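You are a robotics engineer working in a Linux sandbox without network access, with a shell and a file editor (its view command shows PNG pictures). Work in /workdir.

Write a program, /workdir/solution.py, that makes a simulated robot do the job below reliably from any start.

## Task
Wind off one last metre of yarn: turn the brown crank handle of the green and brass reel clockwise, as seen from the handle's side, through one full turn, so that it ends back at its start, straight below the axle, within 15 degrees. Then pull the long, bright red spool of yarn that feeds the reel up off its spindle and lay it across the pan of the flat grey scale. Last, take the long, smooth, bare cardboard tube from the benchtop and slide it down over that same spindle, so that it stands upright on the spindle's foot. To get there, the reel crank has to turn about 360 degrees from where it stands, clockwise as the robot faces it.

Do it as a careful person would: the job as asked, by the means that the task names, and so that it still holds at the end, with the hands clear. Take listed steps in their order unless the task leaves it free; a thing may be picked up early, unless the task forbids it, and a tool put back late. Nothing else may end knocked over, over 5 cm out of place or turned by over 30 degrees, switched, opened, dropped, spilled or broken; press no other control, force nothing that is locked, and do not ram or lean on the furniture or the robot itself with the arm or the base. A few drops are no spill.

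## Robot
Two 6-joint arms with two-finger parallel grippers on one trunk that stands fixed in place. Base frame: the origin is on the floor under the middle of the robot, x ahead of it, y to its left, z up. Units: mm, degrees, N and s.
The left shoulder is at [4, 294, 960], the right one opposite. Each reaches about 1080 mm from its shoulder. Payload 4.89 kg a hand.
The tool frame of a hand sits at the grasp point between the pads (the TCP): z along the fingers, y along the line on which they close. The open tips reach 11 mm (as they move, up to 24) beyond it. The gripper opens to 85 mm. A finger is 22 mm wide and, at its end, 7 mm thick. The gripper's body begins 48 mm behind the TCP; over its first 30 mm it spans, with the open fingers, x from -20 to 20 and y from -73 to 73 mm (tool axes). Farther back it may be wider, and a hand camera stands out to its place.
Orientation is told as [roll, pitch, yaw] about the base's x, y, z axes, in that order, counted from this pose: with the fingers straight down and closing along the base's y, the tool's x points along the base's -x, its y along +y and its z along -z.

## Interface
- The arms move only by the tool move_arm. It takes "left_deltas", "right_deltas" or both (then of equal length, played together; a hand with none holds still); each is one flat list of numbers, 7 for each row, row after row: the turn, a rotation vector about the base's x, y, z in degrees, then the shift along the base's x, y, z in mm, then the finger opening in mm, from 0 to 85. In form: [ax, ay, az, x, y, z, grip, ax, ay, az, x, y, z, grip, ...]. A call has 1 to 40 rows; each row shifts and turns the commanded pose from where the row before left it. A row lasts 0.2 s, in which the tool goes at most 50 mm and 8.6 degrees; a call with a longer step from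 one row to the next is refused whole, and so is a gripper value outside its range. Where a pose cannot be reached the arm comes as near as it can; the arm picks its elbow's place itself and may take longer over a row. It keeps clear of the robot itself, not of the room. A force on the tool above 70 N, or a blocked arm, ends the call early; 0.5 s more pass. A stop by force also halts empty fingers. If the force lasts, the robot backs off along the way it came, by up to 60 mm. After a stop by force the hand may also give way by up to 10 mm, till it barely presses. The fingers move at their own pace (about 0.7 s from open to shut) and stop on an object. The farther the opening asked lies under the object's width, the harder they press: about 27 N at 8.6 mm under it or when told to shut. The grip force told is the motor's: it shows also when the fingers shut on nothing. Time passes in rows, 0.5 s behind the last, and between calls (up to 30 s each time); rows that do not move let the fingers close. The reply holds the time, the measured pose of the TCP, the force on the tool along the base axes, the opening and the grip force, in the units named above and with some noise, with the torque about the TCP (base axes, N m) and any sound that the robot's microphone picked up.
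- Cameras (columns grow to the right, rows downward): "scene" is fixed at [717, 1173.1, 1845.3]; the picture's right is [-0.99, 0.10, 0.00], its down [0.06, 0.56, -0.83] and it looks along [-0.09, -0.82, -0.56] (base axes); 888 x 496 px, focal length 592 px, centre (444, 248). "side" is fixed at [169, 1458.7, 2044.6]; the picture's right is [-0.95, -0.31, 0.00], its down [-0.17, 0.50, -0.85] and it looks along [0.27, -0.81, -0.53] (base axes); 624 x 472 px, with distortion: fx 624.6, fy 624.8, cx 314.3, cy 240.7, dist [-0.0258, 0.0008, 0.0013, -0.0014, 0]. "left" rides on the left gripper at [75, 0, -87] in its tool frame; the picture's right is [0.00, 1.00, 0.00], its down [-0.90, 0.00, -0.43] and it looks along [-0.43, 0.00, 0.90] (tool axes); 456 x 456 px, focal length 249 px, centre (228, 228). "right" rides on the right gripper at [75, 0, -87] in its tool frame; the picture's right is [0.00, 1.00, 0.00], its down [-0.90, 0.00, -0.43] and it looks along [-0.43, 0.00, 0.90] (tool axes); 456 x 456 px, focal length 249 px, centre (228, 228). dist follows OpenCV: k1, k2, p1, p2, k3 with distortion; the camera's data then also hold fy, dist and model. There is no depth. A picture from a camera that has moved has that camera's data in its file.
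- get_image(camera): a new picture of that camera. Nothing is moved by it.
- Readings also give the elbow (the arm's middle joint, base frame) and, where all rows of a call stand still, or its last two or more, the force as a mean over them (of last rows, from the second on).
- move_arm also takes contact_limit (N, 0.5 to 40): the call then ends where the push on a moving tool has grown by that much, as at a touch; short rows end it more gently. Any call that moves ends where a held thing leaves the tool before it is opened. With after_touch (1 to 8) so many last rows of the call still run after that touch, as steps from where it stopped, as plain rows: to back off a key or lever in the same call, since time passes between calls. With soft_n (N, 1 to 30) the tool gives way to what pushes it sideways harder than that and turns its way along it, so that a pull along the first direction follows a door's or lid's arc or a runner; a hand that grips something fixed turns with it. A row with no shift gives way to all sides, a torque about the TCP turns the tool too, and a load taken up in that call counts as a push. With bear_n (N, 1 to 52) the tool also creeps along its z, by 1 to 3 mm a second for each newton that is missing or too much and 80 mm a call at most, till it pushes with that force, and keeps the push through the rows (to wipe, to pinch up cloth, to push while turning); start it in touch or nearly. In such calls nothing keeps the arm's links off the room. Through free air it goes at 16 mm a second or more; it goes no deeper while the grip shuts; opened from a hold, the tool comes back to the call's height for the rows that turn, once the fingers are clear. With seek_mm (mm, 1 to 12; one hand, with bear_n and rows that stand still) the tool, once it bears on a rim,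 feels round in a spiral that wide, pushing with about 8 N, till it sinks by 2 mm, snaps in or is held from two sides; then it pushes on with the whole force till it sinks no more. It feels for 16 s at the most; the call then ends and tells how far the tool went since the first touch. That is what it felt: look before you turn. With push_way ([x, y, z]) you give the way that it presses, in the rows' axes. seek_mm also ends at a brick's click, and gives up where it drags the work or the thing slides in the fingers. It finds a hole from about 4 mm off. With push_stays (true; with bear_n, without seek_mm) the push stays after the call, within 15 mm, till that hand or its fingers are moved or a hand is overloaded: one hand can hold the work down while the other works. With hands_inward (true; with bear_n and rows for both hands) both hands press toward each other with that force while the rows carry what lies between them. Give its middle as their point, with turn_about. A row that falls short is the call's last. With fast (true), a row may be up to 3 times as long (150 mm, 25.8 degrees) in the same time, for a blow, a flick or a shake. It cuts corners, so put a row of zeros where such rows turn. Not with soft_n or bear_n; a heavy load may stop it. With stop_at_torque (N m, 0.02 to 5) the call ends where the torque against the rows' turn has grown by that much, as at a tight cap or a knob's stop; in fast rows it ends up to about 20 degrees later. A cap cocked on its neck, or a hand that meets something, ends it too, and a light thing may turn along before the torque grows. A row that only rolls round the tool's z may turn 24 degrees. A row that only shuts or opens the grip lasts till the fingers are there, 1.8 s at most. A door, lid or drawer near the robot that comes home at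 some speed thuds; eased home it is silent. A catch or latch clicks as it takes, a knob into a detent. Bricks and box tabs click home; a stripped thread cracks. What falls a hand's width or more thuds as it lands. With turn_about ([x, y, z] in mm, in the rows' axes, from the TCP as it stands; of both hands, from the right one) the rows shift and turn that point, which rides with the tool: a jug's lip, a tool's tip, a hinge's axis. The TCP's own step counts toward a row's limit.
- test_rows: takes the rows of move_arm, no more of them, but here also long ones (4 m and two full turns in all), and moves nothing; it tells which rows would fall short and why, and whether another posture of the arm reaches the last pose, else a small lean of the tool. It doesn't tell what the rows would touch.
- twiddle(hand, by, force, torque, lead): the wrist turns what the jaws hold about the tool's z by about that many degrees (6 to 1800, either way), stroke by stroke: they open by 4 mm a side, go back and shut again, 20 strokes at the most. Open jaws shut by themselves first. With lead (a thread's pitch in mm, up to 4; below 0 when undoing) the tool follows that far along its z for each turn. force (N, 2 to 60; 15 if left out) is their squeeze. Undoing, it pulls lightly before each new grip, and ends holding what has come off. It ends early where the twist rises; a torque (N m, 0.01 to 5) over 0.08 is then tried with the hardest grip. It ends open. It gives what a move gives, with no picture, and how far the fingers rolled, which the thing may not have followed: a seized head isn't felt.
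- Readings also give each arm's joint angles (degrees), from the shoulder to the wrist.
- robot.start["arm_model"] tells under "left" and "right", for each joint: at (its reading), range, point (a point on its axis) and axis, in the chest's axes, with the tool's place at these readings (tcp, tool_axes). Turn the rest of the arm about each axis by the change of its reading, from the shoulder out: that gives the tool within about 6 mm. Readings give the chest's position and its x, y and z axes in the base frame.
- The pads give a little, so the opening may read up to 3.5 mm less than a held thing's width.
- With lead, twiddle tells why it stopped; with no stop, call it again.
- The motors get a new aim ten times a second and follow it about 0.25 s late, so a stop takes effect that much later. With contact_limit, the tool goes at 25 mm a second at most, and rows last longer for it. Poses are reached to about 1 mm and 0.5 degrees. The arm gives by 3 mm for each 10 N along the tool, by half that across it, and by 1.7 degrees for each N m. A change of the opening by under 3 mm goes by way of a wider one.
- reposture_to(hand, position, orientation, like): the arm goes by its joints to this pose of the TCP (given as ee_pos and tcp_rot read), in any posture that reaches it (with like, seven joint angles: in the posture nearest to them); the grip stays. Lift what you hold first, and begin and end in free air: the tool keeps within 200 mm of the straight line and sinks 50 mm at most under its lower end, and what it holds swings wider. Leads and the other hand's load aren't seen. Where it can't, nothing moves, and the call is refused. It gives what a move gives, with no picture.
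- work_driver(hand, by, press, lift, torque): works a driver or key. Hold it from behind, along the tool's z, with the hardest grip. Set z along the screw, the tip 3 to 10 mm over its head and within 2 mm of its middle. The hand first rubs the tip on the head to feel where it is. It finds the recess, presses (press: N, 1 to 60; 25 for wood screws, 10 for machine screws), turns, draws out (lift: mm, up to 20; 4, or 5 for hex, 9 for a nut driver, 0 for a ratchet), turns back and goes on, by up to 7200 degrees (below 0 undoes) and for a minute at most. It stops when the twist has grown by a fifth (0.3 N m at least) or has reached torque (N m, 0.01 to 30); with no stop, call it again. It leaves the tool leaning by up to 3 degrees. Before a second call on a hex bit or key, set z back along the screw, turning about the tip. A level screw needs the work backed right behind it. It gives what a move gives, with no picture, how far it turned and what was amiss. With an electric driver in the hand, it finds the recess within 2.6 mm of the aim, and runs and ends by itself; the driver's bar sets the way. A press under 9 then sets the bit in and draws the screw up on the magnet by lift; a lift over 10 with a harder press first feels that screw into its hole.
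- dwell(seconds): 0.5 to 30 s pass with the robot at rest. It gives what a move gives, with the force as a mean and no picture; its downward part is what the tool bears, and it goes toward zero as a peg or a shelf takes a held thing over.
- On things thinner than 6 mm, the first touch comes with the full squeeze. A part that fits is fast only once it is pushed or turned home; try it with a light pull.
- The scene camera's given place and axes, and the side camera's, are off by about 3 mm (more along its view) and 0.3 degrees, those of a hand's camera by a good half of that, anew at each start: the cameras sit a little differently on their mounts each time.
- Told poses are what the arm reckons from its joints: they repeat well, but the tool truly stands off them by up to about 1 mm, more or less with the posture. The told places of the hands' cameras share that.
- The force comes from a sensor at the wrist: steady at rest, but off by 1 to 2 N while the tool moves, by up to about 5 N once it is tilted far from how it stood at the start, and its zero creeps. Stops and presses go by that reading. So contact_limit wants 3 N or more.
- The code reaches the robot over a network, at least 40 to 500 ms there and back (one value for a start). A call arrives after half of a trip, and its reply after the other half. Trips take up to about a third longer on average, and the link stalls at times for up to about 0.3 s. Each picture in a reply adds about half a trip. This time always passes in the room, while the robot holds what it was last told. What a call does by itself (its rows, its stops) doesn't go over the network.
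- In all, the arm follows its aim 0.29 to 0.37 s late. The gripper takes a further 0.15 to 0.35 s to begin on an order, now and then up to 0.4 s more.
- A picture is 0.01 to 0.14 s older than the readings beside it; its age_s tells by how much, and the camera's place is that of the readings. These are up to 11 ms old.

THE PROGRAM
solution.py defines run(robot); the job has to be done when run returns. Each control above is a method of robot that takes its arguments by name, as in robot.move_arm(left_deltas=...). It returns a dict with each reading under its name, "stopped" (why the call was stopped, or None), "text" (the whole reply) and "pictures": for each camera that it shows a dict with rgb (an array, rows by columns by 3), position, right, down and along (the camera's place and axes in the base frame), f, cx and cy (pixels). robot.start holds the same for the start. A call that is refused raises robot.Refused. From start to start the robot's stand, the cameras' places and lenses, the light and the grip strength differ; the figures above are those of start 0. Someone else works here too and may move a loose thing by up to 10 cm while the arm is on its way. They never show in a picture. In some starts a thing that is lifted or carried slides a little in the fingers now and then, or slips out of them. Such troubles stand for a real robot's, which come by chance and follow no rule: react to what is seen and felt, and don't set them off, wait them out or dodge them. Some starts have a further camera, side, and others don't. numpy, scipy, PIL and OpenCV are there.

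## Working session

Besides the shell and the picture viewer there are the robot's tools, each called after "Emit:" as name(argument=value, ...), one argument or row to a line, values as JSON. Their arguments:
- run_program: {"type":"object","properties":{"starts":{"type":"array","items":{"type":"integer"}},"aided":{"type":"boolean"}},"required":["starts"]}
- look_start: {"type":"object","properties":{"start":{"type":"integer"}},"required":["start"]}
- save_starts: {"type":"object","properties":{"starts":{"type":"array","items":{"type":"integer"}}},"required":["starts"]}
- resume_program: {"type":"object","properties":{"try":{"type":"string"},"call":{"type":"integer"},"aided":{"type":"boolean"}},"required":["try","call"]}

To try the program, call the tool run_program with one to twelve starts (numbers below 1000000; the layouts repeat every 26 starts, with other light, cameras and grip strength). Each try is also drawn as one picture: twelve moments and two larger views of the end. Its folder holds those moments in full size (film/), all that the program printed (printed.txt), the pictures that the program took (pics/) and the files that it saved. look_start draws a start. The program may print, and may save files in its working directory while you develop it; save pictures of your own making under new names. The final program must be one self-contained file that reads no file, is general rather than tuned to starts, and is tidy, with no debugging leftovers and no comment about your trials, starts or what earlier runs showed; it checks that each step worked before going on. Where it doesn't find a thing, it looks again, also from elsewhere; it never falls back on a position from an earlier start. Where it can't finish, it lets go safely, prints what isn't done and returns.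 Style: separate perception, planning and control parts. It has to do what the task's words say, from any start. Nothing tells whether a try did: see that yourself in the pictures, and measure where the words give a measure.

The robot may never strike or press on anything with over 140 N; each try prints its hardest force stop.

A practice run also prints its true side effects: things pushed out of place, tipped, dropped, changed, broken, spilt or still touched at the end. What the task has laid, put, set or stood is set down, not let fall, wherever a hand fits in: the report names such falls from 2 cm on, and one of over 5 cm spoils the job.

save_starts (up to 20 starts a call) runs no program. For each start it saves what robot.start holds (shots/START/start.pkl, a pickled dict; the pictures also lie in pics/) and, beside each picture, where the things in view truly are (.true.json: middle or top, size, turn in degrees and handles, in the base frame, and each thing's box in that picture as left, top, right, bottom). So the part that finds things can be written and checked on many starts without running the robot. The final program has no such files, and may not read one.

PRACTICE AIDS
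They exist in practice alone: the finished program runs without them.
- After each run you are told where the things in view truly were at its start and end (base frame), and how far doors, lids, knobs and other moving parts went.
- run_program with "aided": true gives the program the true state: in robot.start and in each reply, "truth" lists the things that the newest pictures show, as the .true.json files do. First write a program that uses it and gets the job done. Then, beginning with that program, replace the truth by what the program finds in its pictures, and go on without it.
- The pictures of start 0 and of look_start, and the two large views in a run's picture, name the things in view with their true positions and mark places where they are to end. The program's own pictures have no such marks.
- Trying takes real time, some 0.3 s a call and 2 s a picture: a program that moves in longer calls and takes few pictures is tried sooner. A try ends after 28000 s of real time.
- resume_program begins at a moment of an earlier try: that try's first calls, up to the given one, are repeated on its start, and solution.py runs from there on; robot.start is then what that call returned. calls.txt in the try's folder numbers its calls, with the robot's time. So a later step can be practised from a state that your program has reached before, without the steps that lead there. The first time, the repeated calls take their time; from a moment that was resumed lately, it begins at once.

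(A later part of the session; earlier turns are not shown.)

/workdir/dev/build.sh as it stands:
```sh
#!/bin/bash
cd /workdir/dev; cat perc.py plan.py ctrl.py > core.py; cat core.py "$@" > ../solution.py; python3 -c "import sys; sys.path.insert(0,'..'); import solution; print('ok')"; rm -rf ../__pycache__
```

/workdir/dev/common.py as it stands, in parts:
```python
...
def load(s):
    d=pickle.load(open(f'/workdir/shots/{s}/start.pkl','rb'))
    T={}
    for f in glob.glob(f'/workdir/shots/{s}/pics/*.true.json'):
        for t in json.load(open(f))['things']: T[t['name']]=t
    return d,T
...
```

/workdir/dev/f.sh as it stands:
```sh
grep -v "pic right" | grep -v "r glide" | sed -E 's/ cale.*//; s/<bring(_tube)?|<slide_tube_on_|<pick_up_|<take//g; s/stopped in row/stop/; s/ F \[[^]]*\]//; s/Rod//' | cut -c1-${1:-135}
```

```bash
cd /workdir && cat runs/017_start51644/printed.txt; grep -v "pic " runs/017_start51644/out.txt | cut -c1-190 | sed -E 's/stopped in row/stop/' | tail -n 75; for d in runs/017_*; do echo $d; grep " fit " $d/out.txt | awk '{printf "%s:%s ", substr($2,6,6), $(NF>0?NF:1)}'; echo; done
```

```text
   fit find_among Rod[591.4, -317.3, 1017.8][0.999, -0.035, 0.0] 0.64/2.00
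19 r glide<travel<crank 1 P[530, -282, 1054][-57, -33, 41] d [0.3, -0.3, 1.2] F [-4.0, 1.8, 2.8] gap 45.1 
23 r crank<turn_crank 1 P[591, -317, 1018][-57, -33, 41] d [-0.3, 0.3, -0.9] F [-3.8, 2.0, 1.9] gap 45.1 
25 r crank<turn_crank 1 P[591, -317, 1018][-57, -33, 41] d [-0.6, 0.0, 0.2] F [-3.7, 1.5, 5.4] gap 22.1 
29 r crank<turn_crank 15 P[591, -249, 1086][57, -33, -40] d [-0.0, -2.9, -0.7] F [1.4, -8.1, 1.7] gap 22.1 
32 r release<crank<turn_crank 1 P[591, -249, 1086][57, -33, -40] d [-0.0, -2.9, -0.8] F [-2.0, 2.0, 0.0] gap 39.6 
35 r crank<turn_crank 1 P[591, -249, 1086][-57, -33, 41] d [-0.3, 0.8, -0.9] F [-2.8, 1.0, 2.5] gap 39.6 
38 r crank<turn_crank 1 P[591, -249, 1086][-57, -33, 41] d [-0.5, -0.1, -0.9] F [-4.0, 2.0, 1.6] gap 22.1 
42 r crank<turn_crank 15 P[591, -317, 1154][57, -33, -40] d [-1.1, 0.5, 2.2] F [-3.8, 4.8, 8.2] gap 22.3 
44 r release<crank<turn_crank 1 P[591, -317, 1154][57, -33, -40] d [-1.2, 0.3, 2.3] F [-1.1, 1.9, 0.2] gap 40.1 
47 r crank<turn_crank 1 P[591, -317, 1154][-57, -33, 41] d [-0.7, 0.5, -1.0] F [-3.6, 1.8, 2.0] gap 40.1 
50 r crank<turn_crank 1 P[591, -317, 1154][-57, -33, 41] d [-0.3, 0.2, -1.9] F [-8.6, 1.8, 1.1] gap 22.1 
54 r crank<turn_crank 15 P[592, -385, 1086][57, -33, -40] d [-0.8, -1.4, 1.7] F [-5.0, -3.8, 2.2] gap 22.1 
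57 r release<crank<turn_crank 1 P[592, -385, 1086][57, -33, -40] d [-1.1, -1.5, 0.4] F [-1.8, 1.3, 1.6] gap 39.6 
60 r crank<turn_crank 1 P[592, -385, 1086][-57, -33, 41] d [-0.1, 0.2, -0.5] F [-3.9, 1.6, 3.0] gap 39.6 
63 r crank<turn_crank 1 P[592, -385, 1086][-57, -33, 41] d [-0.0, -1.6, -0.9] F [-3.1, -4.2, 2.3] gap 22.1 
67 r crank<turn_crank 15 P[591, -317, 1018][57, -33, -40] d [0.3, 0.1, 0.7] F [0.3, -0.6, 4.4] gap 22.1 
69 r release<crank<turn_crank 1 P[591, -317, 1018][57, -33, -40] d [0.3, 0.3, 0.7] F [-2.6, 1.5, 1.1] gap 39.6 
70 r glide<crank<turn_crank 1 P[530, -354, 1054][57, -33, -40] d [0.4, 0.9, -1.1] F [-1.8, 1.5, 0.7] gap 39.6 
73 r glide<travel<see_handle 1 P[521, -318, 1138][0, -30, 1] d [0.2, -0.5, 0.2] F [-2.2, -0.5, 0.3] gap 85.2 
76 r glide<travel<see_handle 1 P[521, -228, 1088][0, -30, -39] d [-0.1, 0.2, 0.1] F [-2.3, -0.2, 0.7] gap 85.2 
   fit find_among Rod[591.8, -313.6, 1017.1][1.0, 0.01, 0.0] 0.66/2.00
80 r glide<travel<<genexpr> 1 P[525, -242, 1254][0, -40, 41] d [-0.3, -0.1, 0.0] F [-1.8, 0.4, 0.1] gap 85.2 
84 l glide<travel<<genexpr> 1 P[707, 59, 1065][0, -60, -29] d [0.0, -0.9, -0.1] F [1.1, 0.8, -0.5] gap 85.2 
   fit find_among Rod[798.0, 10.6, 1019.2][-0.002, 0.004, 1.0] 0.76/2.00
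86 r glide<travel<<genexpr> 1 P[530, -242, 1251][0, -40, 41] d [0.1, 0.9, -0.4] F [-1.8, 0.4, 0.4] gap 85.2 
89 l glide<travel<<genexpr> 1 P[712, 59, 1062][0, -60, -29] d [-0.2, 0.1, -0.6] F [0.6, 0.6, -0.6] gap 85.2 
   fit find_among Rod[797.5, 10.6, 1020.0][0.001, 0.004, 1.0] 0.76/2.00
91 l glide<pull_off<take 1 P[750, 38, 1038][0, -60, -29] d [-0.4, 0.1, 0.4] F [0.2, 1.4, -0.9] gap 85.2 
94 l pull_off<take<bring 1 P[795, 12, 1008][0, -60, -29] d [0.1, 0.1, 0.1] F [0.4, 1.4, -0.4] gap 85.2 
97 l grip<pull_off<take 1 P[795, 12, 1008][0, -60, -29] d [-0.2, 0.3, 1.3] F [1.1, 0.4, 2.6] gap 40.8 
100 l pull_off<take<bring 1 P[795, 12, 1068][0, -60, -29] d [0.5, -0.1, 0.7] F [0.1, 1.6, -4.5] gap 39.1 
103 l lift_clear<pull_off<take 1 P[795, 12, 1161][0, -60, -29] d [0.8, 0.1, 1.0] F [0.1, 1.2, -1.6] gap 35.3 
   fit find_held Rod[800.1, 9.5, 1171.7][-0.016, 0.009, 1.0] 0.71/1.40
107 l pull_off<take<bring 1 P[795, 12, 1161][0, -60, -29] d [0.9, -0.0, 0.6] F [0.3, 1.2, -1.9] gap 33.6 
111 l glide<travel<hover_over_pan 1 P[683, 401, 1073][0, 0, -39] d [-0.6, -0.3, 1.2] F [-0.1, -0.4, -0.6] gap 33.6 
113 l glide<travel<hover_over_pan 1 P[743, 401, 963][0, 31, -39] d [1.0, 0.7, -0.4] F [0.7, 0.8, -0.6] gap 33.6 
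   fit find_held Rod[749.1, 394.8, 953.8][0.766, -0.642, -0.002] 0.75/1.45
   fit find_pan None 0.70/0.31 0.11/0.56
   fit find_pan Rod[734.0, 394.0, 869.2][0.999, 0.034, 0.0] 0.61/0.94 0.41/1.00
117 l glide<travel<hover_over_pan 1 P[747, 402, 963][0, 31, -40] d [-0.6, -0.2, -0.5] F [-0.3, 0.7, -1.4] gap 33.6 
120 l touch_down<lay_spool<bring 1 P[747, 402, 915][0, 31, -40] d [-0.3, -0.7, -0.2] F [0.4, 0.3, -0.9] gap 33.6 
123 l touch_down<lay_spool<bring 1 P[747, 402, 890][0, 31, -40] d [0.1, -0.5, 13.2] F [-0.5, 0.2, 0.4] gap 33.6 stop 8 (left hand): the force on the tool changed by as much
124 l release<draw_back<let_go 1 P[747, 401, 904][0, 31, -40] d [0.0, 0.2, 0.0] F [0.2, 0.4, 0.1] gap 59.5 
126 l glide<draw_back<let_go 1 P[747, 401, 974][0, 31, -40] d [-0.1, 0.4, 0.2] F [0.0, 0.0, -0.3] gap 59.5 
129 l glide<travel<spool_is_on_pan 1 P[736, 395, 1120][0, -10, 0] d [0.4, -0.3, 0.5] F [0.3, -0.1, -0.4] gap 85.2 
   fit find_lying Rod[751.7, 391.7, 889.5][0.758, -0.652, 0.0] 0.83/1.00 0.80/1.00 0.70/1.00 0.51/1.00
   fit find_pan Rod[738.8, 398.1, 869.2][0.998, 0.07, 0.0] 0.76/0.75 0.33/0.75
133 r glide<travel<rest 1 P[400, -450, 1320][0, -30, 20] d [-0.9, -0.1, -0.3] F [-2.1, 0.7, 0.5] gap 85.2 
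137 l glide<travel<search 1 P[583, -38, 1102][0, -10, 0] d [-1.3, -0.3, -0.6] F [-0.2, 1.2, 0.3] gap 85.2 
   fit find_lying Rod[600.9, -41.5, 859.5][-0.001, -1.0, 0.0] 0.71/1.00 0.63/1.00 0.57/1.00 0.50/1.00
142 l glide<travel<hover_to_grasp 1 P[599, -29, 948][0, 30, -90] d [1.1, 0.1, 0.3] F [0.8, 1.8, -2.2] gap 44.4 
   fit find_lying Rod[599.9, -41.2, 865.0][0.002, -1.0, 0.0] 0.73/0.70 0.63/0.70 0.55/0.90 0.48/0.90
144 l glide<grip_lying<pick_up 1 P[600, -29, 923][0, 30, -90] d [0.2, 0.8, -0.0] F [1.6, 2.3, -1.6] gap 44.4 
147 l touch_down<grip_lying<pick_up 1 P[600, -29, 887][0, 30, -90] d [0.3, -0.7, -0.4] F [1.0, 1.0, -1.6] gap 44.4 
149 l touch_down<grip_lying<pick_up 1 P[600, -29, 860][0, 30, -90] d [0.4, -0.3, 14.6] F [1.2, 1.5, -0.7] gap 44.4 stop 9 (left hand): the force on the tool changed by as much
151 l grip_lying<pick_up<take 1 P[600, -30, 878][0, 30, -90] d [-0.3, 0.0, -0.3] F [1.5, 2.1, -1.7] gap 44.4 
152 l grip<grip_lying<pick_up 1 P[600, -30, 878][0, 30, -90] d [-0.2, 0.0, -0.2] F [1.7, 1.6, -1.1] gap 27.1 
154 l glide<pick_up<take 1 P[600, -30, 988][0, 30, -90] d [-0.1, 0.1, -0.5] F [0.8, 1.4, -1.9] gap 27.1 
159 l glide<travel<hover_over_spindle 2 P[787, 17, 1176][0, -60, -30] d [-0.1, 0.6, 1.6] F [0.3, 0.7, -0.4] gap 26.9 
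162 r glide<travel<<genexpr> 1 P[530, -242, 1251][0, -40, 41] d [-0.3, 0.2, -0.1] F [-1.2, 0.5, 1.2] gap 85.2 
   fit find_held Rod[794.3, 11.0, 1185.9][0.013, -0.01, 1.0] 0.62/1.45
166 l glide<travel<hover_over_spindle 1 P[790, 17, 1148][0, -61, -29] d [-0.6, -0.5, -0.4] F [1.2, 1.1, -0.8] gap 26.9 
172 l touch_down<slide_tube_on<bring 1 P[790, 17, 1022][0, -61, -29] d [-0.7, -0.6, 1.0] F [1.2, 0.9, -0.9] gap 26.9 
175 l touch_down<slide_tube_on<bring 1 P[790, 17, 995][0, -61, -29] d [-0.9, -0.6, 12.2] F [0.9, 0.5, 0.6] gap 26.9 stop 11 (left hand): the force on the tool changed by as muc
   fit find_held Rod[798.7, 9.9, 1019.9][-0.012, -0.005, 1.0] 0.54/1.45
178 l release<draw_back<let_go 1 P[790, 17, 1008][0, -61, -30] d [1.3, 0.4, 0.0] F [1.0, 1.4, -0.8] gap 60.5 
180 l glide<draw_back<let_go 1 P[706, 64, 1061][0, -61, -30] d [1.2, 0.2, -0.1] F [0.3, 1.8, -0.7] gap 60.5 
183 l glide<travel<<genexpr> 1 P[712, 59, 1062][0, -60, -29] d [-0.3, 0.5, -0.2] F [0.7, 1.7, -0.6] gap 85.2 
   fit find_among Rod[799.1, 10.7, 1019.1][-0.002, 0.002, 1.0] 0.59/1.90
187 l glide<travel<spool_is_on_pan 1 P[741, 399, 1120][0, -10, 0] d [-0.7, 0.4, -0.8] F [0.3, -0.6, -0.3] gap 85.2 
   fit find_lying Rod[751.7, 391.5, 889.5][0.757, -0.653, 0.0] 0.83/1.00 0.80/1.00 0.66/1.00 0.51/1.00
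   fit find_pan Rod[738.9, 397.8, 869.2][0.998, 0.07, 0.0] 0.74/0.75 0.33/0.75
191 r glide<travel<rest 1 P[400, -450, 1320][0, -30, 20] d [0.4, -0.3, 0.4] F [-2.2, 0.4, 0.8] gap 85.2 
194 l glide<travel<rest 1 P[400, 320, 1300][0, -20, 0] d [0.5, -1.2, 0.1] F [0.6, 0.6, -0.7] gap 85.2 
runs/017_start18222
standi:0.00/0.00 pan:0.42/1.00 lying:0.64/2.00 among:0.67/2.00 among:0.67/2.00 among:0.78/2.00 among:0.79/2.00 held:0.74/1.40 held:0.76/1.40 pan:0.13/0.56 lying:0.50/1.00 pan:0.40/0.62 lying:0.49/1.00 lying:0.46/0.90 held:0.63/1.40 held:0.59/1.45 among:0.61/1.90 lying:0.51/1.00 pan:0.40/0.62 
runs/017_start29433
standi:0.39/0.40 pan:0.80/1.00 lying:0.68/2.00 among:0.68/2.00 among:0.68/2.00 among:0.78/2.00 among:0.79/2.00 held:0.73/1.40 held:0.74/1.45 pan:0.15/0.50 lying:0.52/1.00 pan:0.34/0.75 lying:0.51/1.00 lying:0.46/0.90 held:0.65/1.45 held:0.56/1.45 among:0.62/1.90 lying:0.51/1.00 pan:0.34/0.75 
runs/017_start51644
standi:0.04/0.05 pan:0.80/1.00 lying:0.64/2.00 among:0.64/2.00 among:0.66/2.00 among:0.76/2.00 among:0.76/2.00 held:0.71/1.40 held:0.75/1.45 pan:0.11/0.56 pan:0.41/1.00 lying:0.51/1.00 pan:0.33/0.75 lying:0.50/1.00 lying:0.48/0.90 held:0.62/1.45 held:0.54/1.45 among:0.59/1.90 lying:0.51/1.00 pan:0.33/0.75 
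runs/017_start63855
standi:0.00/0.00 pan:0.41/1.00 lying:0.62/2.00 among:0.65/2.00 among:0.68/2.00 among:0.76/2.00 among:0.76/2.00 held:0.69/1.40 held:0.72/1.40 pan:0.20/0.50 lying:0.71/1.00 pan:0.42/0.56 lying:0.48/1.00 lying:0.46/0.90 held:0.59/1.45 held:0.54/1.45 among:0.59/1.90 lying:0.71/1.00 pan:0.41/0.62 
runs/017_start7001
standi:0.00/0.00 pan:0.37/1.00 lying:0.67/2.00 among:0.65/2.00 among:0.64/2.00 among:0.78/2.00 among:0.78/2.00 held:0.73/1.40 held:0.73/1.40 pan:0.13/0.50 lying:0.49/1.00 pan:0.39/0.62 lying:0.49/1.00 lying:0.44/0.90 held:0.63/1.45 held:0.54/1.45 among:0.59/1.90 lying:0.50/1.00 pan:0.44/0.50 
```

View /workdir/runs/017_start51644/film.png

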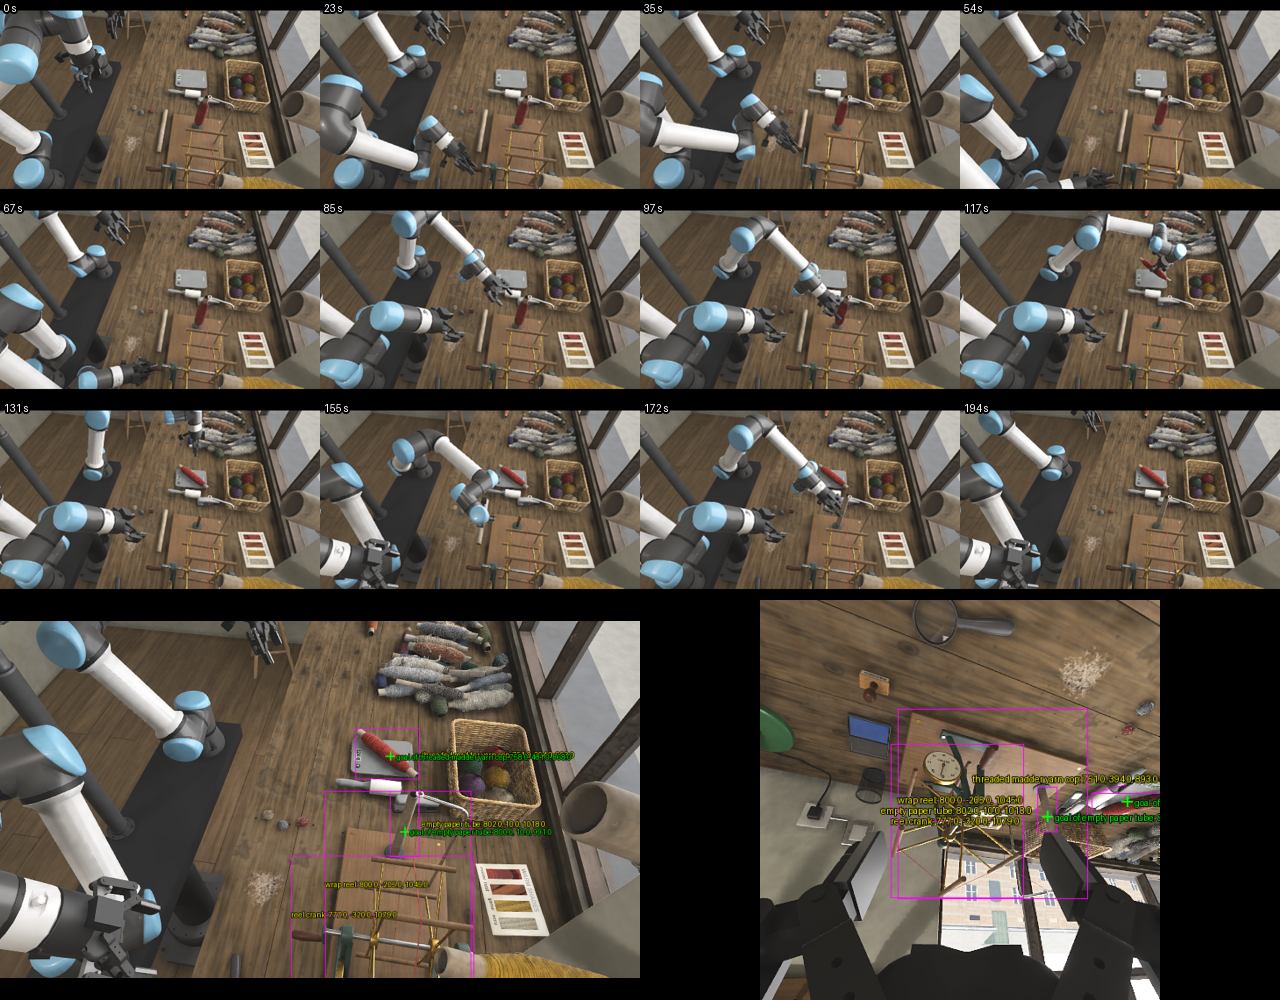

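```bash
cd /workdir/dev && ./build.sh && cmp core.py ../solution.py && grep -n -i -E "open\(|print|truth|debug|trial|start [0-9]|earlier|pickle|import " ../solution.py; tail -n 22 ../solution.py; md5sum ../solution.py
```

```text
ok
5:from collections import namedtuple
6:from contextlib import suppress
7:from copy import copy
8:from itertools import product
10:import cv2
11:import numpy as np
12:from scipy.spatial.transform import Rotation
1167:            print(f"Stopped, because {reason}. Not done: {'; '.join(name for name, _ in steps[number:])}.")
        if self.left.thing:
            self.put_down()
        if self.reel:
            self.rest(self.right)
            self.rest(self.left)


def run(robot):
    job = Job(robot)
    steps = [("find the reel", job.survey),
             ("turn the crank through a full turn", job.turn_crank),
             ("lay the spool across the scale's pan", job.weigh_spool),
             ("stand the tube on the spindle", job.mount_tube),
             ("check that the spool still lies on the pan", job.recheck_spool)]
    for number, (_, step) in enumerate(steps):
        try:
            step()
        except (Failure, robot.Refused) as reason:
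            print(f"Stopped, because {reason}. Not done: {'; '.join(name for name, _ in steps[number:])}.")
            break
    with suppress(robot.Refused):
        job.clear_hands()
8391bc28a8f4d3b46d314163269629f5  ../solution.py
```

Emit:
run_program(
  starts=[211,3407,9976,14852,77310,158209,264777,391046,528913,640158,803621,967484],
)

```text
start 211: the program ran to its end; ended at 159 s after 105 calls; force stops 0; side effects: none; picture: runs/018_start211/film.png
truly, at the start (base frame, mm): reel crank middle [777.0, -320.0, 1079.0], turned to 0.0 degrees (shut 0.0, open 360.0); threaded madder yarn cop middle [800.0, 10.0, 1018.0], turned -90.0 degrees; yarn scale pan top [758.0, 401.0, 868.0], turned -86.0 degrees; empty paper tube middle [600.0, -40.0, 864.0], turned 90.0 degrees; wrap reel middle [800.0, -205.0, 1045.0], turned -90.0 degrees
truly, at the end (base frame, mm): reel crank middle [777.0, -320.0, 1079.0], turned to 359.9 degrees (shut 0.0, open 360.0); threaded madder yarn cop middle [757.0, 396.0, 893.0], turned -129.0 degrees; yarn scale pan top [758.0, 401.0, 868.0], turned -86.0 degrees; empty paper tube middle [799.0, 10.0, 1018.0], turned -32.0 degrees; wrap reel middle [800.0, -205.0, 1045.0], turned -90.0 degrees; metre pointer middle [671.0, -397.0, 1013.0], turned to 9.0 degrees (shut 0.0, open 360.0)
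truly, parts that move: reel crank turns from 0 (shut) to 360 (open) degrees: 0 at the start, 0 to 359.9 on the way, 359.9 at the end; metre pointer turns from 0 (shut) to 360 (open) degrees: 0 at the start, 0 to 9 on the way, 9 at the end; stapler arm turns from 0 (shut) to 9 (open) degrees: -0 at the start, -0 to -0 on the way, -0 at the end; lint roller drum turns from 0 (shut) to 360 (open) degrees: -0 at the start, -0 to -0 on the way, -0 at the end; yarn scale tare button slides from 0 (shut) to 2 (open) mm: -0 at the start, -0 to -0 on the way, -0 at the end; left bench drawer slides from 0 (shut) to 330 (open) mm: 0 at the start, 0 to 0 on the way, 0 at the end

start 3407: the program ran to its end; ended at 196 s after 109 calls; force stops 0; side effects: none; picture: runs/018_start3407/film.png
truly, at the start (base frame, mm): reel crank middle [677.0, -270.0, 1079.0], turned to 0.0 degrees (shut 0.0, open 360.0); threaded madder yarn cop middle [700.0, 60.0, 1018.0], turned -90.0 degrees; yarn scale pan top [658.0, 451.0, 868.0], turned -86.0 degrees; empty paper tube middle [500.0, 10.0, 864.0], turned 90.0 degrees; wrap reel middle [700.0, -155.0, 1045.0], turned -90.0 degrees
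truly, at the end (base frame, mm): reel crank middle [677.0, -270.0, 1079.0], turned to 360.2 degrees (shut 0.0, open 360.0); threaded madder yarn cop middle [660.0, 451.0, 893.0], turned -128.0 degrees; yarn scale pan top [658.0, 451.0, 868.0], turned -86.0 degrees; empty paper tube middle [702.0, 60.0, 1018.0], turned -21.0 degrees; wrap reel middle [700.0, -155.0, 1045.0], turned -90.0 degrees; metre pointer middle [571.0, -347.0, 1013.0], turned to 9.0 degrees (shut 0.0, open 360.0); gorse yarn cop middle [788.0, -430.0, 1502.0], turned -90.0 degrees
truly, parts that move: reel crank turns from 0 (shut) to 360 (open) degrees: 0 at the start, -0.2 to 360.2 on the way, 360.2 at the end; metre pointer turns from 0 (shut) to 360 (open) degrees: 0 at the start, 0 to 9 on the way, 9 at the end; stapler arm turns from 0 (shut) to 9 (open) degrees: -0 at the start, -0 to -0 on the way, -0 at the end; lint roller drum turns from 0 (shut) to 360 (open) degrees: -0 at the start, -0 to -0 on the way, -0 at the end; yarn scale tare button slides from 0 (shut) to 2 (open) mm: -0 at the start, -0 to -0 on the way, -0 at the end; left bench drawer slides from 0 (shut) to 330 (open) mm: 0 at the start, 0 to 0 on the way, 0 at the end

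start 9976: the program ran to its end; ended at 187 s after 109 calls; force stops 0; side effects: none; picture: runs/018_start9976/film.png
truly, at the start (base frame, mm): reel crank middle [727.0, -370.0, 1079.0], turned to 0.0 degrees (shut 0.0, open 360.0); threaded madder yarn cop middle [750.0, -40.0, 1018.0], turned -90.0 degrees; yarn scale pan top [708.0, 351.0, 868.0], turned -86.0 degrees; empty paper tube middle [550.0, -90.0, 864.0], turned 90.0 degrees; wrap reel middle [750.0, -255.0, 1045.0], turned -90.0 degrees
truly, at the end (base frame, mm): reel crank middle [727.0, -370.0, 1079.0], turned to 357.4 degrees (shut 0.0, open 360.0); threaded madder yarn cop middle [707.0, 352.0, 894.0], turned -129.0 degrees; yarn scale pan top [708.0, 351.0, 868.0], turned -86.0 degrees; empty paper tube middle [750.0, -41.0, 1018.0], turned -31.0 degrees; wrap reel middle [750.0, -255.0, 1045.0], turned -90.0 degrees; metre pointer middle [621.0, -447.0, 1013.0], turned to 8.9 degrees (shut 0.0, open 360.0)
truly, parts that move: reel crank turns from 0 (shut) to 360 (open) degrees: 0 at the start, -0.6 to 357.4 on the way, 357.4 at the end; metre pointer turns from 0 (shut) to 360 (open) degrees: 0 at the start, 0 to 8.9 on the way, 8.9 at the end; left bench drawer slides from 0 (shut) to 330 (open) mm: 0 at the start, 0 to 0 on the way, 0 at the end; stapler arm turns from 0 (shut) to 9 (open) degrees: -0 at the start, -0 to -0 on the way, -0 at the end; lint roller drum turns from 0 (shut) to 360 (open) degrees: -0 at the start, -0 to -0 on the way, -0 at the end; yarn scale tare button slides from 0 (shut) to 2 (open) mm: -0 at the start, -0 to -0 on the way, -0 at the end

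start 14852: the program ran to its end; ended at 162 s after 109 calls; force stops 0; side effects: none; picture: runs/018_start14852/film.png
truly, at the start (base frame, mm): reel crank middle [677.0, -270.0, 1079.0], turned to 0.0 degrees (shut 0.0, open 360.0); threaded madder yarn cop middle [700.0, 60.0, 1018.0], turned -90.0 degrees; yarn scale pan top [658.0, 451.0, 868.0], turned -86.0 degrees; empty paper tube middle [500.0, 10.0, 864.0], turned 90.0 degrees; wrap reel middle [700.0, -155.0, 1045.0], turned -90.0 degrees
truly, at the end (base frame, mm): reel crank middle [677.0, -270.0, 1079.0], turned to 361.6 degrees (shut 0.0, open 360.0); threaded madder yarn cop middle [659.0, 450.0, 893.0], turned -131.0 degrees; yarn scale pan top [658.0, 451.0, 868.0], turned -86.0 degrees; empty paper tube middle [701.0, 60.0, 1018.0], turned -21.0 degrees; wrap reel middle [700.0, -155.0, 1045.0], turned -90.0 degrees; metre pointer middle [571.0, -347.0, 1013.0], turned to 9.0 degrees (shut 0.0, open 360.0)
truly, parts that move: reel crank turns from 0 (shut) to 360 (open) degrees: 0 at the start, -0.6 to 361.6 on the way, 361.6 at the end; metre pointer turns from 0 (shut) to 360 (open) degrees: 0 at the start, 0 to 9 on the way, 9 at the end; stapler arm turns from 0 (shut) to 9 (open) degrees: -0 at the start, -0 to -0 on the way, -0 at the end; lint roller drum turns from 0 (shut) to 360 (open) degrees: -0 at the start, -0 to -0 on the way, -0 at the end; yarn scale tare button slides from 0 (shut) to 2 (open) mm: -0 at the start, -0 to -0 on the way, -0 at the end

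start 77310: the program ran to its end; ended at 158 s after 107 calls; force stops 0; side effects: none; picture: runs/018_start77310/film.png
truly, at the start (base frame, mm): reel crank middle [727.0, -370.0, 1079.0], turned to 0.0 degrees (shut 0.0, open 360.0); threaded madder yarn cop middle [750.0, -40.0, 1018.0], turned -90.0 degrees; yarn scale pan top [708.0, 351.0, 868.0], turned -86.0 degrees; empty paper tube middle [550.0, -90.0, 864.0], turned 90.0 degrees; wrap reel middle [750.0, -255.0, 1045.0], turned -90.0 degrees
truly, at the end (base frame, mm): reel crank middle [727.0, -370.0, 1079.0], turned to 361.7 degrees (shut 0.0, open 360.0); threaded madder yarn cop middle [708.0, 352.0, 894.0], turned -130.0 degrees; yarn scale pan top [708.0, 351.0, 868.0], turned -86.0 degrees; empty paper tube middle [750.0, -41.0, 1018.0], turned -37.0 degrees; wrap reel middle [750.0, -255.0, 1045.0], turned -90.0 degrees; metre pointer middle [621.0, -447.0, 1013.0], turned to 9.0 degrees (shut 0.0, open 360.0)
truly, parts that move: reel crank turns from 0 (shut) to 360 (open) degrees: 0 at the start, -0.1 to 361.7 on the way, 361.7 at the end; metre pointer turns from 0 (shut) to 360 (open) degrees: 0 at the start, 0 to 9 on the way, 9 at the end; stapler arm turns from 0 (shut) to 9 (open) degrees: -0 at the start, -0 to -0 on the way, -0 at the end; lint roller drum turns from 0 (shut) to 360 (open) degrees: -0 at the start, -0 to -0 on the way, -0 at the end; yarn scale tare button slides from 0 (shut) to 2 (open) mm: -0 at the start, -0 to -0 on the way, -0 at the end; left bench drawer slides from 0 (shut) to 330 (open) mm: 0 at the start, 0 to 0 on the way, 0 at the end

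start 158209: the program ran to its end; ended at 157 s after 109 calls; force stops 0; side effects: none; picture: runs/018_start158209/film.png
truly, at the start (base frame, mm): reel crank middle [727.0, -370.0, 1079.0], turned to 0.0 degrees (shut 0.0, open 360.0); threaded madder yarn cop middle [750.0, -40.0, 1018.0], turned -90.0 degrees; yarn scale pan top [708.0, 351.0, 868.0], turned -86.0 degrees; empty paper tube middle [550.0, -90.0, 864.0], turned 90.0 degrees; wrap reel middle [750.0, -255.0, 1045.0], turned -90.0 degrees
truly, at the end (base frame, mm): reel crank middle [727.0, -370.0, 1079.0], turned to 361.3 degrees (shut 0.0, open 360.0); threaded madder yarn cop middle [707.0, 350.0, 894.0], turned -131.0 degrees; yarn scale pan top [708.0, 351.0, 868.0], turned -86.0 degrees; empty paper tube middle [751.0, -40.0, 1018.0], turned -29.0 degrees; wrap reel middle [750.0, -255.0, 1045.0], turned -90.0 degrees; metre pointer middle [621.0, -447.0, 1013.0], turned to 9.0 degrees (shut 0.0, open 360.0)
truly, parts that move: reel crank turns from 0 (shut) to 360 (open) degrees: 0 at the start, -0.2 to 361.3 on the way, 361.3 at the end; metre pointer turns from 0 (shut) to 360 (open) degrees: 0 at the start, 0 to 9 on the way, 9 at the end; left bench drawer slides from 0 (shut) to 330 (open) mm: 0 at the start, 0 to 0 on the way, 0 at the end; stapler arm turns from 0 (shut) to 9 (open) degrees: -0 at the start, -0 to -0 on the way, -0 at the end; lint roller drum turns from 0 (shut) to 360 (open) degrees: -0 at the start, -0 to -0 on the way, -0 at the end; yarn scale tare button slides from 0 (shut) to 2 (open) mm: -0 at the start, -0 to -0 on the way, -0 at the end

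start 264777: the program ran to its end; ended at 171 s after 109 calls; force stops 0; side effects: none; picture: runs/018_start264777/film.png
truly, at the start (base frame, mm): reel crank middle [727.0, -370.0, 1079.0], turned to 0.0 degrees (shut 0.0, open 360.0); threaded madder yarn cop middle [750.0, -40.0, 1018.0], turned -90.0 degrees; yarn scale pan top [708.0, 351.0, 868.0], turned -86.0 degrees; empty paper tube middle [550.0, -90.0, 864.0], turned 90.0 degrees; wrap reel middle [750.0, -255.0, 1045.0], turned -90.0 degrees
truly, at the end (base frame, mm): reel crank middle [727.0, -370.0, 1079.0], turned to 361.0 degrees (shut 0.0, open 360.0); threaded madder yarn cop middle [706.0, 352.0, 894.0], turned -131.0 degrees; yarn scale pan top [708.0, 351.0, 868.0], turned -86.0 degrees; empty paper tube middle [752.0, -41.0, 1018.0], turned -30.0 degrees; wrap reel middle [750.0, -255.0, 1045.0], turned -90.0 degrees; metre pointer middle [621.0, -447.0, 1013.0], turned to 9.0 degrees (shut 0.0, open 360.0)
truly, parts that move: reel crank turns from 0 (shut) to 360 (open) degrees: 0 at the start, 0 to 361 on the way, 361 at the end; metre pointer turns from 0 (shut) to 360 (open) degrees: 0 at the start, 0 to 9 on the way, 9 at the end; left bench drawer slides from 0 (shut) to 330 (open) mm: 0 at the start, 0 to 0 on the way, 0 at the end; stapler arm turns from 0 (shut) to 9 (open) degrees: -0 at the start, -0 to -0 on the way, -0 at the end; lint roller drum turns from 0 (shut) to 360 (open) degrees: -0 at the start, -0 to -0 on the way, -0 at the end; yarn scale tare button slides from 0 (shut) to 2 (open) mm: -0 at the start, -0 to -0 on the way, -0 at the end

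start 391046: the program ran to its end; ended at 176 s after 107 calls; force stops 0; side effects: none; picture: runs/018_start391046/film.png
truly, at the start (base frame, mm): reel crank middle [677.0, -270.0, 1079.0], turned to 0.0 degrees (shut 0.0, open 360.0); threaded madder yarn cop middle [700.0, 60.0, 1018.0], turned -90.0 degrees; yarn scale pan top [658.0, 451.0, 868.0], turned -86.0 degrees; empty paper tube middle [500.0, 10.0, 864.0], turned 90.0 degrees; wrap reel middle [700.0, -155.0, 1045.0], turned -90.0 degrees
truly, at the end (base frame, mm): reel crank middle [677.0, -270.0, 1079.0], turned to 361.5 degrees (shut 0.0, open 360.0); threaded madder yarn cop middle [657.0, 446.0, 893.0], turned -130.0 degrees; yarn scale pan top [658.0, 451.0, 868.0], turned -86.0 degrees; empty paper tube middle [701.0, 61.0, 1018.0], turned -30.0 degrees; wrap reel middle [700.0, -155.0, 1045.0], turned -90.0 degrees; metre pointer middle [571.0, -347.0, 1013.0], turned to 9.0 degrees (shut 0.0, open 360.0); gorse yarn cop middle [788.0, -430.0, 1502.0], turned -90.0 degrees
truly, parts that move: reel crank turns from 0 (shut) to 360 (open) degrees: 0 at the start, 0 to 361.5 on the way, 361.5 at the end; metre pointer turns from 0 (shut) to 360 (open) degrees: 0 at the start, 0 to 9 on the way, 9 at the end; left bench drawer slides from 0 (shut) to 330 (open) mm: 0 at the start, 0 to 0 on the way, 0 at the end; stapler arm turns from 0 (shut) to 9 (open) degrees: -0 at the start, -0 to -0 on the way, -0 at the end; lint roller drum turns from 0 (shut) to 360 (open) degrees: -0 at the start, -0 to -0 on the way, -0 at the end; yarn scale tare button slides from 0 (shut) to 2 (open) mm: -0 at the start, -0 to -0 on the way, -0 at the end

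start 528913: the program ran to its end; ended at 161 s after 109 calls; force stops 0; side effects: none; picture: runs/018_start528913/film.png
truly, at the start (base frame, mm): reel crank middle [727.0, -370.0, 1079.0], turned to 0.0 degrees (shut 0.0, open 360.0); threaded madder yarn cop middle [750.0, -40.0, 1018.0], turned -90.0 degrees; yarn scale pan top [708.0, 351.0, 868.0], turned -86.0 degrees; empty paper tube middle [550.0, -90.0, 864.0], turned 90.0 degrees; wrap reel middle [750.0, -255.0, 1045.0], turned -90.0 degrees
truly, at the end (base frame, mm): reel crank middle [727.0, -370.0, 1079.0], turned to 361.9 degrees (shut 0.0, open 360.0); threaded madder yarn cop middle [707.0, 352.0, 893.0], turned -130.0 degrees; yarn scale pan top [708.0, 351.0, 868.0], turned -86.0 degrees; empty paper tube middle [750.0, -40.0, 1018.0], turned -30.0 degrees; wrap reel middle [750.0, -255.0, 1045.0], turned -90.0 degrees; metre pointer middle [622.0, -447.0, 1013.0], turned to 9.0 degrees (shut 0.0, open 360.0)
truly, parts that move: reel crank turns from 0 (shut) to 360 (open) degrees: 0 at the start, 0 to 361.9 on the way, 361.9 at the end; metre pointer turns from 0 (shut) to 360 (open) degrees: 0 at the start, 0 to 9 on the way, 9 at the end; stapler arm turns from 0 (shut) to 9 (open) degrees: -0 at the start, -0 to -0 on the way, -0 at the end; lint roller drum turns from 0 (shut) to 360 (open) degrees: -0 at the start, -0 to -0 on the way, -0 at the end; yarn scale tare button slides from 0 (shut) to 2 (open) mm: -0 at the start, -0 to -0 on the way, -0 at the end; left bench drawer slides from 0 (shut) to 330 (open) mm: 0 at the start, 0 to 0 on the way, 0 at the end

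start 640158: the program ran to its end; ended at 158 s after 109 calls; force stops 0; side effects: none; picture: runs/018_start640158/film.png
truly, at the start (base frame, mm): reel crank middle [727.0, -370.0, 1079.0], turned to 0.0 degrees (shut 0.0, open 360.0); threaded madder yarn cop middle [750.0, -40.0, 1018.0], turned -90.0 degrees; yarn scale pan top [708.0, 351.0, 868.0], turned -86.0 degrees; empty paper tube middle [550.0, -90.0, 864.0], turned 90.0 degrees; wrap reel middle [750.0, -255.0, 1045.0], turned -90.0 degrees
truly, at the end (base frame, mm): reel crank middle [727.0, -370.0, 1079.0], turned to 363.0 degrees (shut 0.0, open 360.0); threaded madder yarn cop middle [711.0, 349.0, 894.0], turned -129.0 degrees; yarn scale pan top [708.0, 351.0, 868.0], turned -86.0 degrees; empty paper tube middle [752.0, -40.0, 1018.0], turned -31.0 degrees; wrap reel middle [750.0, -255.0, 1045.0], turned -90.0 degrees; metre pointer middle [621.0, -447.0, 1013.0], turned to 9.1 degrees (shut 0.0, open 360.0)
truly, parts that move: reel crank turns from 0 (shut) to 360 (open) degrees: 0 at the start, 0 to 363 on the way, 363 at the end; metre pointer turns from 0 (shut) to 360 (open) degrees: 0 at the start, 0 to 9.1 on the way, 9.1 at the end; left bench drawer slides from 0 (shut) to 330 (open) mm: 0 at the start, 0 to 0 on the way, 0 at the end; stapler arm turns from 0 (shut) to 9 (open) degrees: -0 at the start, -0 to -0 on the way, -0 at the end; lint roller drum turns from 0 (shut) to 360 (open) degrees: -0 at the start, -0 to -0 on the way, -0 at the end; yarn scale tare button slides from 0 (shut) to 2 (open) mm: -0 at the start, -0 to -0 on the way, -0 at the end

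start 803621: the program ran to its end; ended at 167 s after 109 calls; force stops 0; side effects: none; picture: runs/018_start803621/film.png
truly, at the start (base frame, mm): reel crank middle [777.0, -320.0, 1079.0], turned to 0.0 degrees (shut 0.0, open 360.0); threaded madder yarn cop middle [800.0, 10.0, 1018.0], turned -90.0 degrees; yarn scale pan top [758.0, 401.0, 868.0], turned -86.0 degrees; empty paper tube middle [600.0, -40.0, 864.0], turned 90.0 degrees; wrap reel middle [800.0, -205.0, 1045.0], turned -90.0 degrees
truly, at the end (base frame, mm): reel crank middle [777.0, -320.0, 1079.0], turned to 359.1 degrees (shut 0.0, open 360.0); threaded madder yarn cop middle [755.0, 402.0, 894.0], turned -129.0 degrees; yarn scale pan top [758.0, 401.0, 868.0], turned -86.0 degrees; empty paper tube middle [800.0, 9.0, 1018.0], turned -29.0 degrees; wrap reel middle [800.0, -205.0, 1045.0], turned -90.0 degrees
truly, parts that move: reel crank turns from 0 (shut) to 360 (open) degrees: 0 at the start, 0 to 359.1 on the way, 359.1 at the end; metre pointer turns from 0 (shut) to 360 (open) degrees: 0 at the start, 0 to 9 on the way, 9 at the end; stapler arm turns from 0 (shut) to 9 (open) degrees: -0 at the start, -0 to -0 on the way, -0 at the end; lint roller drum turns from 0 (shut) to 360 (open) degrees: -0 at the start, -0 to -0 on the way, -0 at the end; yarn scale tare button slides from 0 (shut) to 2 (open) mm: -0 at the start, -0 to -0 on the way, -0 at the end; left bench drawer slides from 0 (shut) to 330 (open) mm: 0 at the start, 0 to 0 on the way, 0 at the end

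start 967484: the program ran to its end; ended at 171 s after 109 calls; force stops 0; side effects: none; picture: runs/018_start967484/film.png
truly, at the start (base frame, mm): reel crank middle [727.0, -370.0, 1079.0], turned to 0.0 degrees (shut 0.0, open 360.0); threaded madder yarn cop middle [750.0, -40.0, 1018.0], turned -90.0 degrees; yarn scale pan top [708.0, 351.0, 868.0], turned -86.0 degrees; empty paper tube middle [550.0, -90.0, 864.0], turned 90.0 degrees; wrap reel middle [750.0, -255.0, 1045.0], turned -90.0 degrees
truly, at the end (base frame, mm): reel crank middle [727.0, -370.0, 1079.0], turned to 359.7 degrees (shut 0.0, open 360.0); threaded madder yarn cop middle [705.0, 353.0, 894.0], turned -129.0 degrees; yarn scale pan top [708.0, 351.0, 868.0], turned -86.0 degrees; empty paper tube middle [750.0, -41.0, 1018.0], turned -29.0 degrees; wrap reel middle [750.0, -255.0, 1045.0], turned -90.0 degrees; metre pointer middle [621.0, -447.0, 1013.0], turned to 9.0 degrees (shut 0.0, open 360.0)
truly, parts that move: reel crank turns from 0 (shut) to 360 (open) degrees: 0 at the start, -0.3 to 359.7 on the way, 359.7 at the end; metre pointer turns from 0 (shut) to 360 (open) degrees: 0 at the start, 0 to 9 on the way, 9 at the end; stapler arm turns from 0 (shut) to 9 (open) degrees: -0 at the start, -0 to -0 on the way, -0 at the end; lint roller drum turns from 0 (shut) to 360 (open) degrees: -0 at the start, -0 to -0 on the way, -0 at the end; yarn scale tare button slides from 0 (shut) to 2 (open) mm: -0 at the start, -0 to -0 on the way, -0 at the end; left bench drawer slides from 0 (shut) to 330 (open) mm: 0 at the start, 0 to 0 on the way, 0 at the end
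```

```bash
cd /workdir && cat runs/018_*/printed.txt | head; python3 - <<'E'
import json,glob,collections
lay=collections.defaultdict(list)
for s in range(26):
    pos=None
    for f in glob.glob(f'shots/{s}/**/*.true.json',recursive=True):
        d=json.load(open(f))
        things=d if isinstance(d,list) else d.get('things',d)
        for t in things:
            if isinstance(t,dict) and 'madder yarn cop' in t.get('name','') and 'threaded' in t['name']:
                pos=tuple(t.get('centre',t.get('middle'))[:2])
    lay[pos].append(s)
for k,v in lay.items(): print(k,v)
used=[211,3407,9976,14852,77310,158209,264777,391046,528913,640158,803621,967484,7001,18222,29433,51644,63855]
print(sorted(u%26 for u in used))
E
```

```text
(850.0, -40.0) [0, 5]
(700.0, 60.0) [1, 6]
(750.0, 60.0) [2, 7, 10]
(800.0, 10.0) [3, 8, 11, 13]
(750.0, -40.0) [4, 9, 12, 14, 15, 16, 17, 18, 19, 20, 21, 22, 23, 24, 25]
[1, 1, 3, 6, 6, 7, 8, 12, 12, 13, 18, 19, 21, 22, 24, 25, 25]
```

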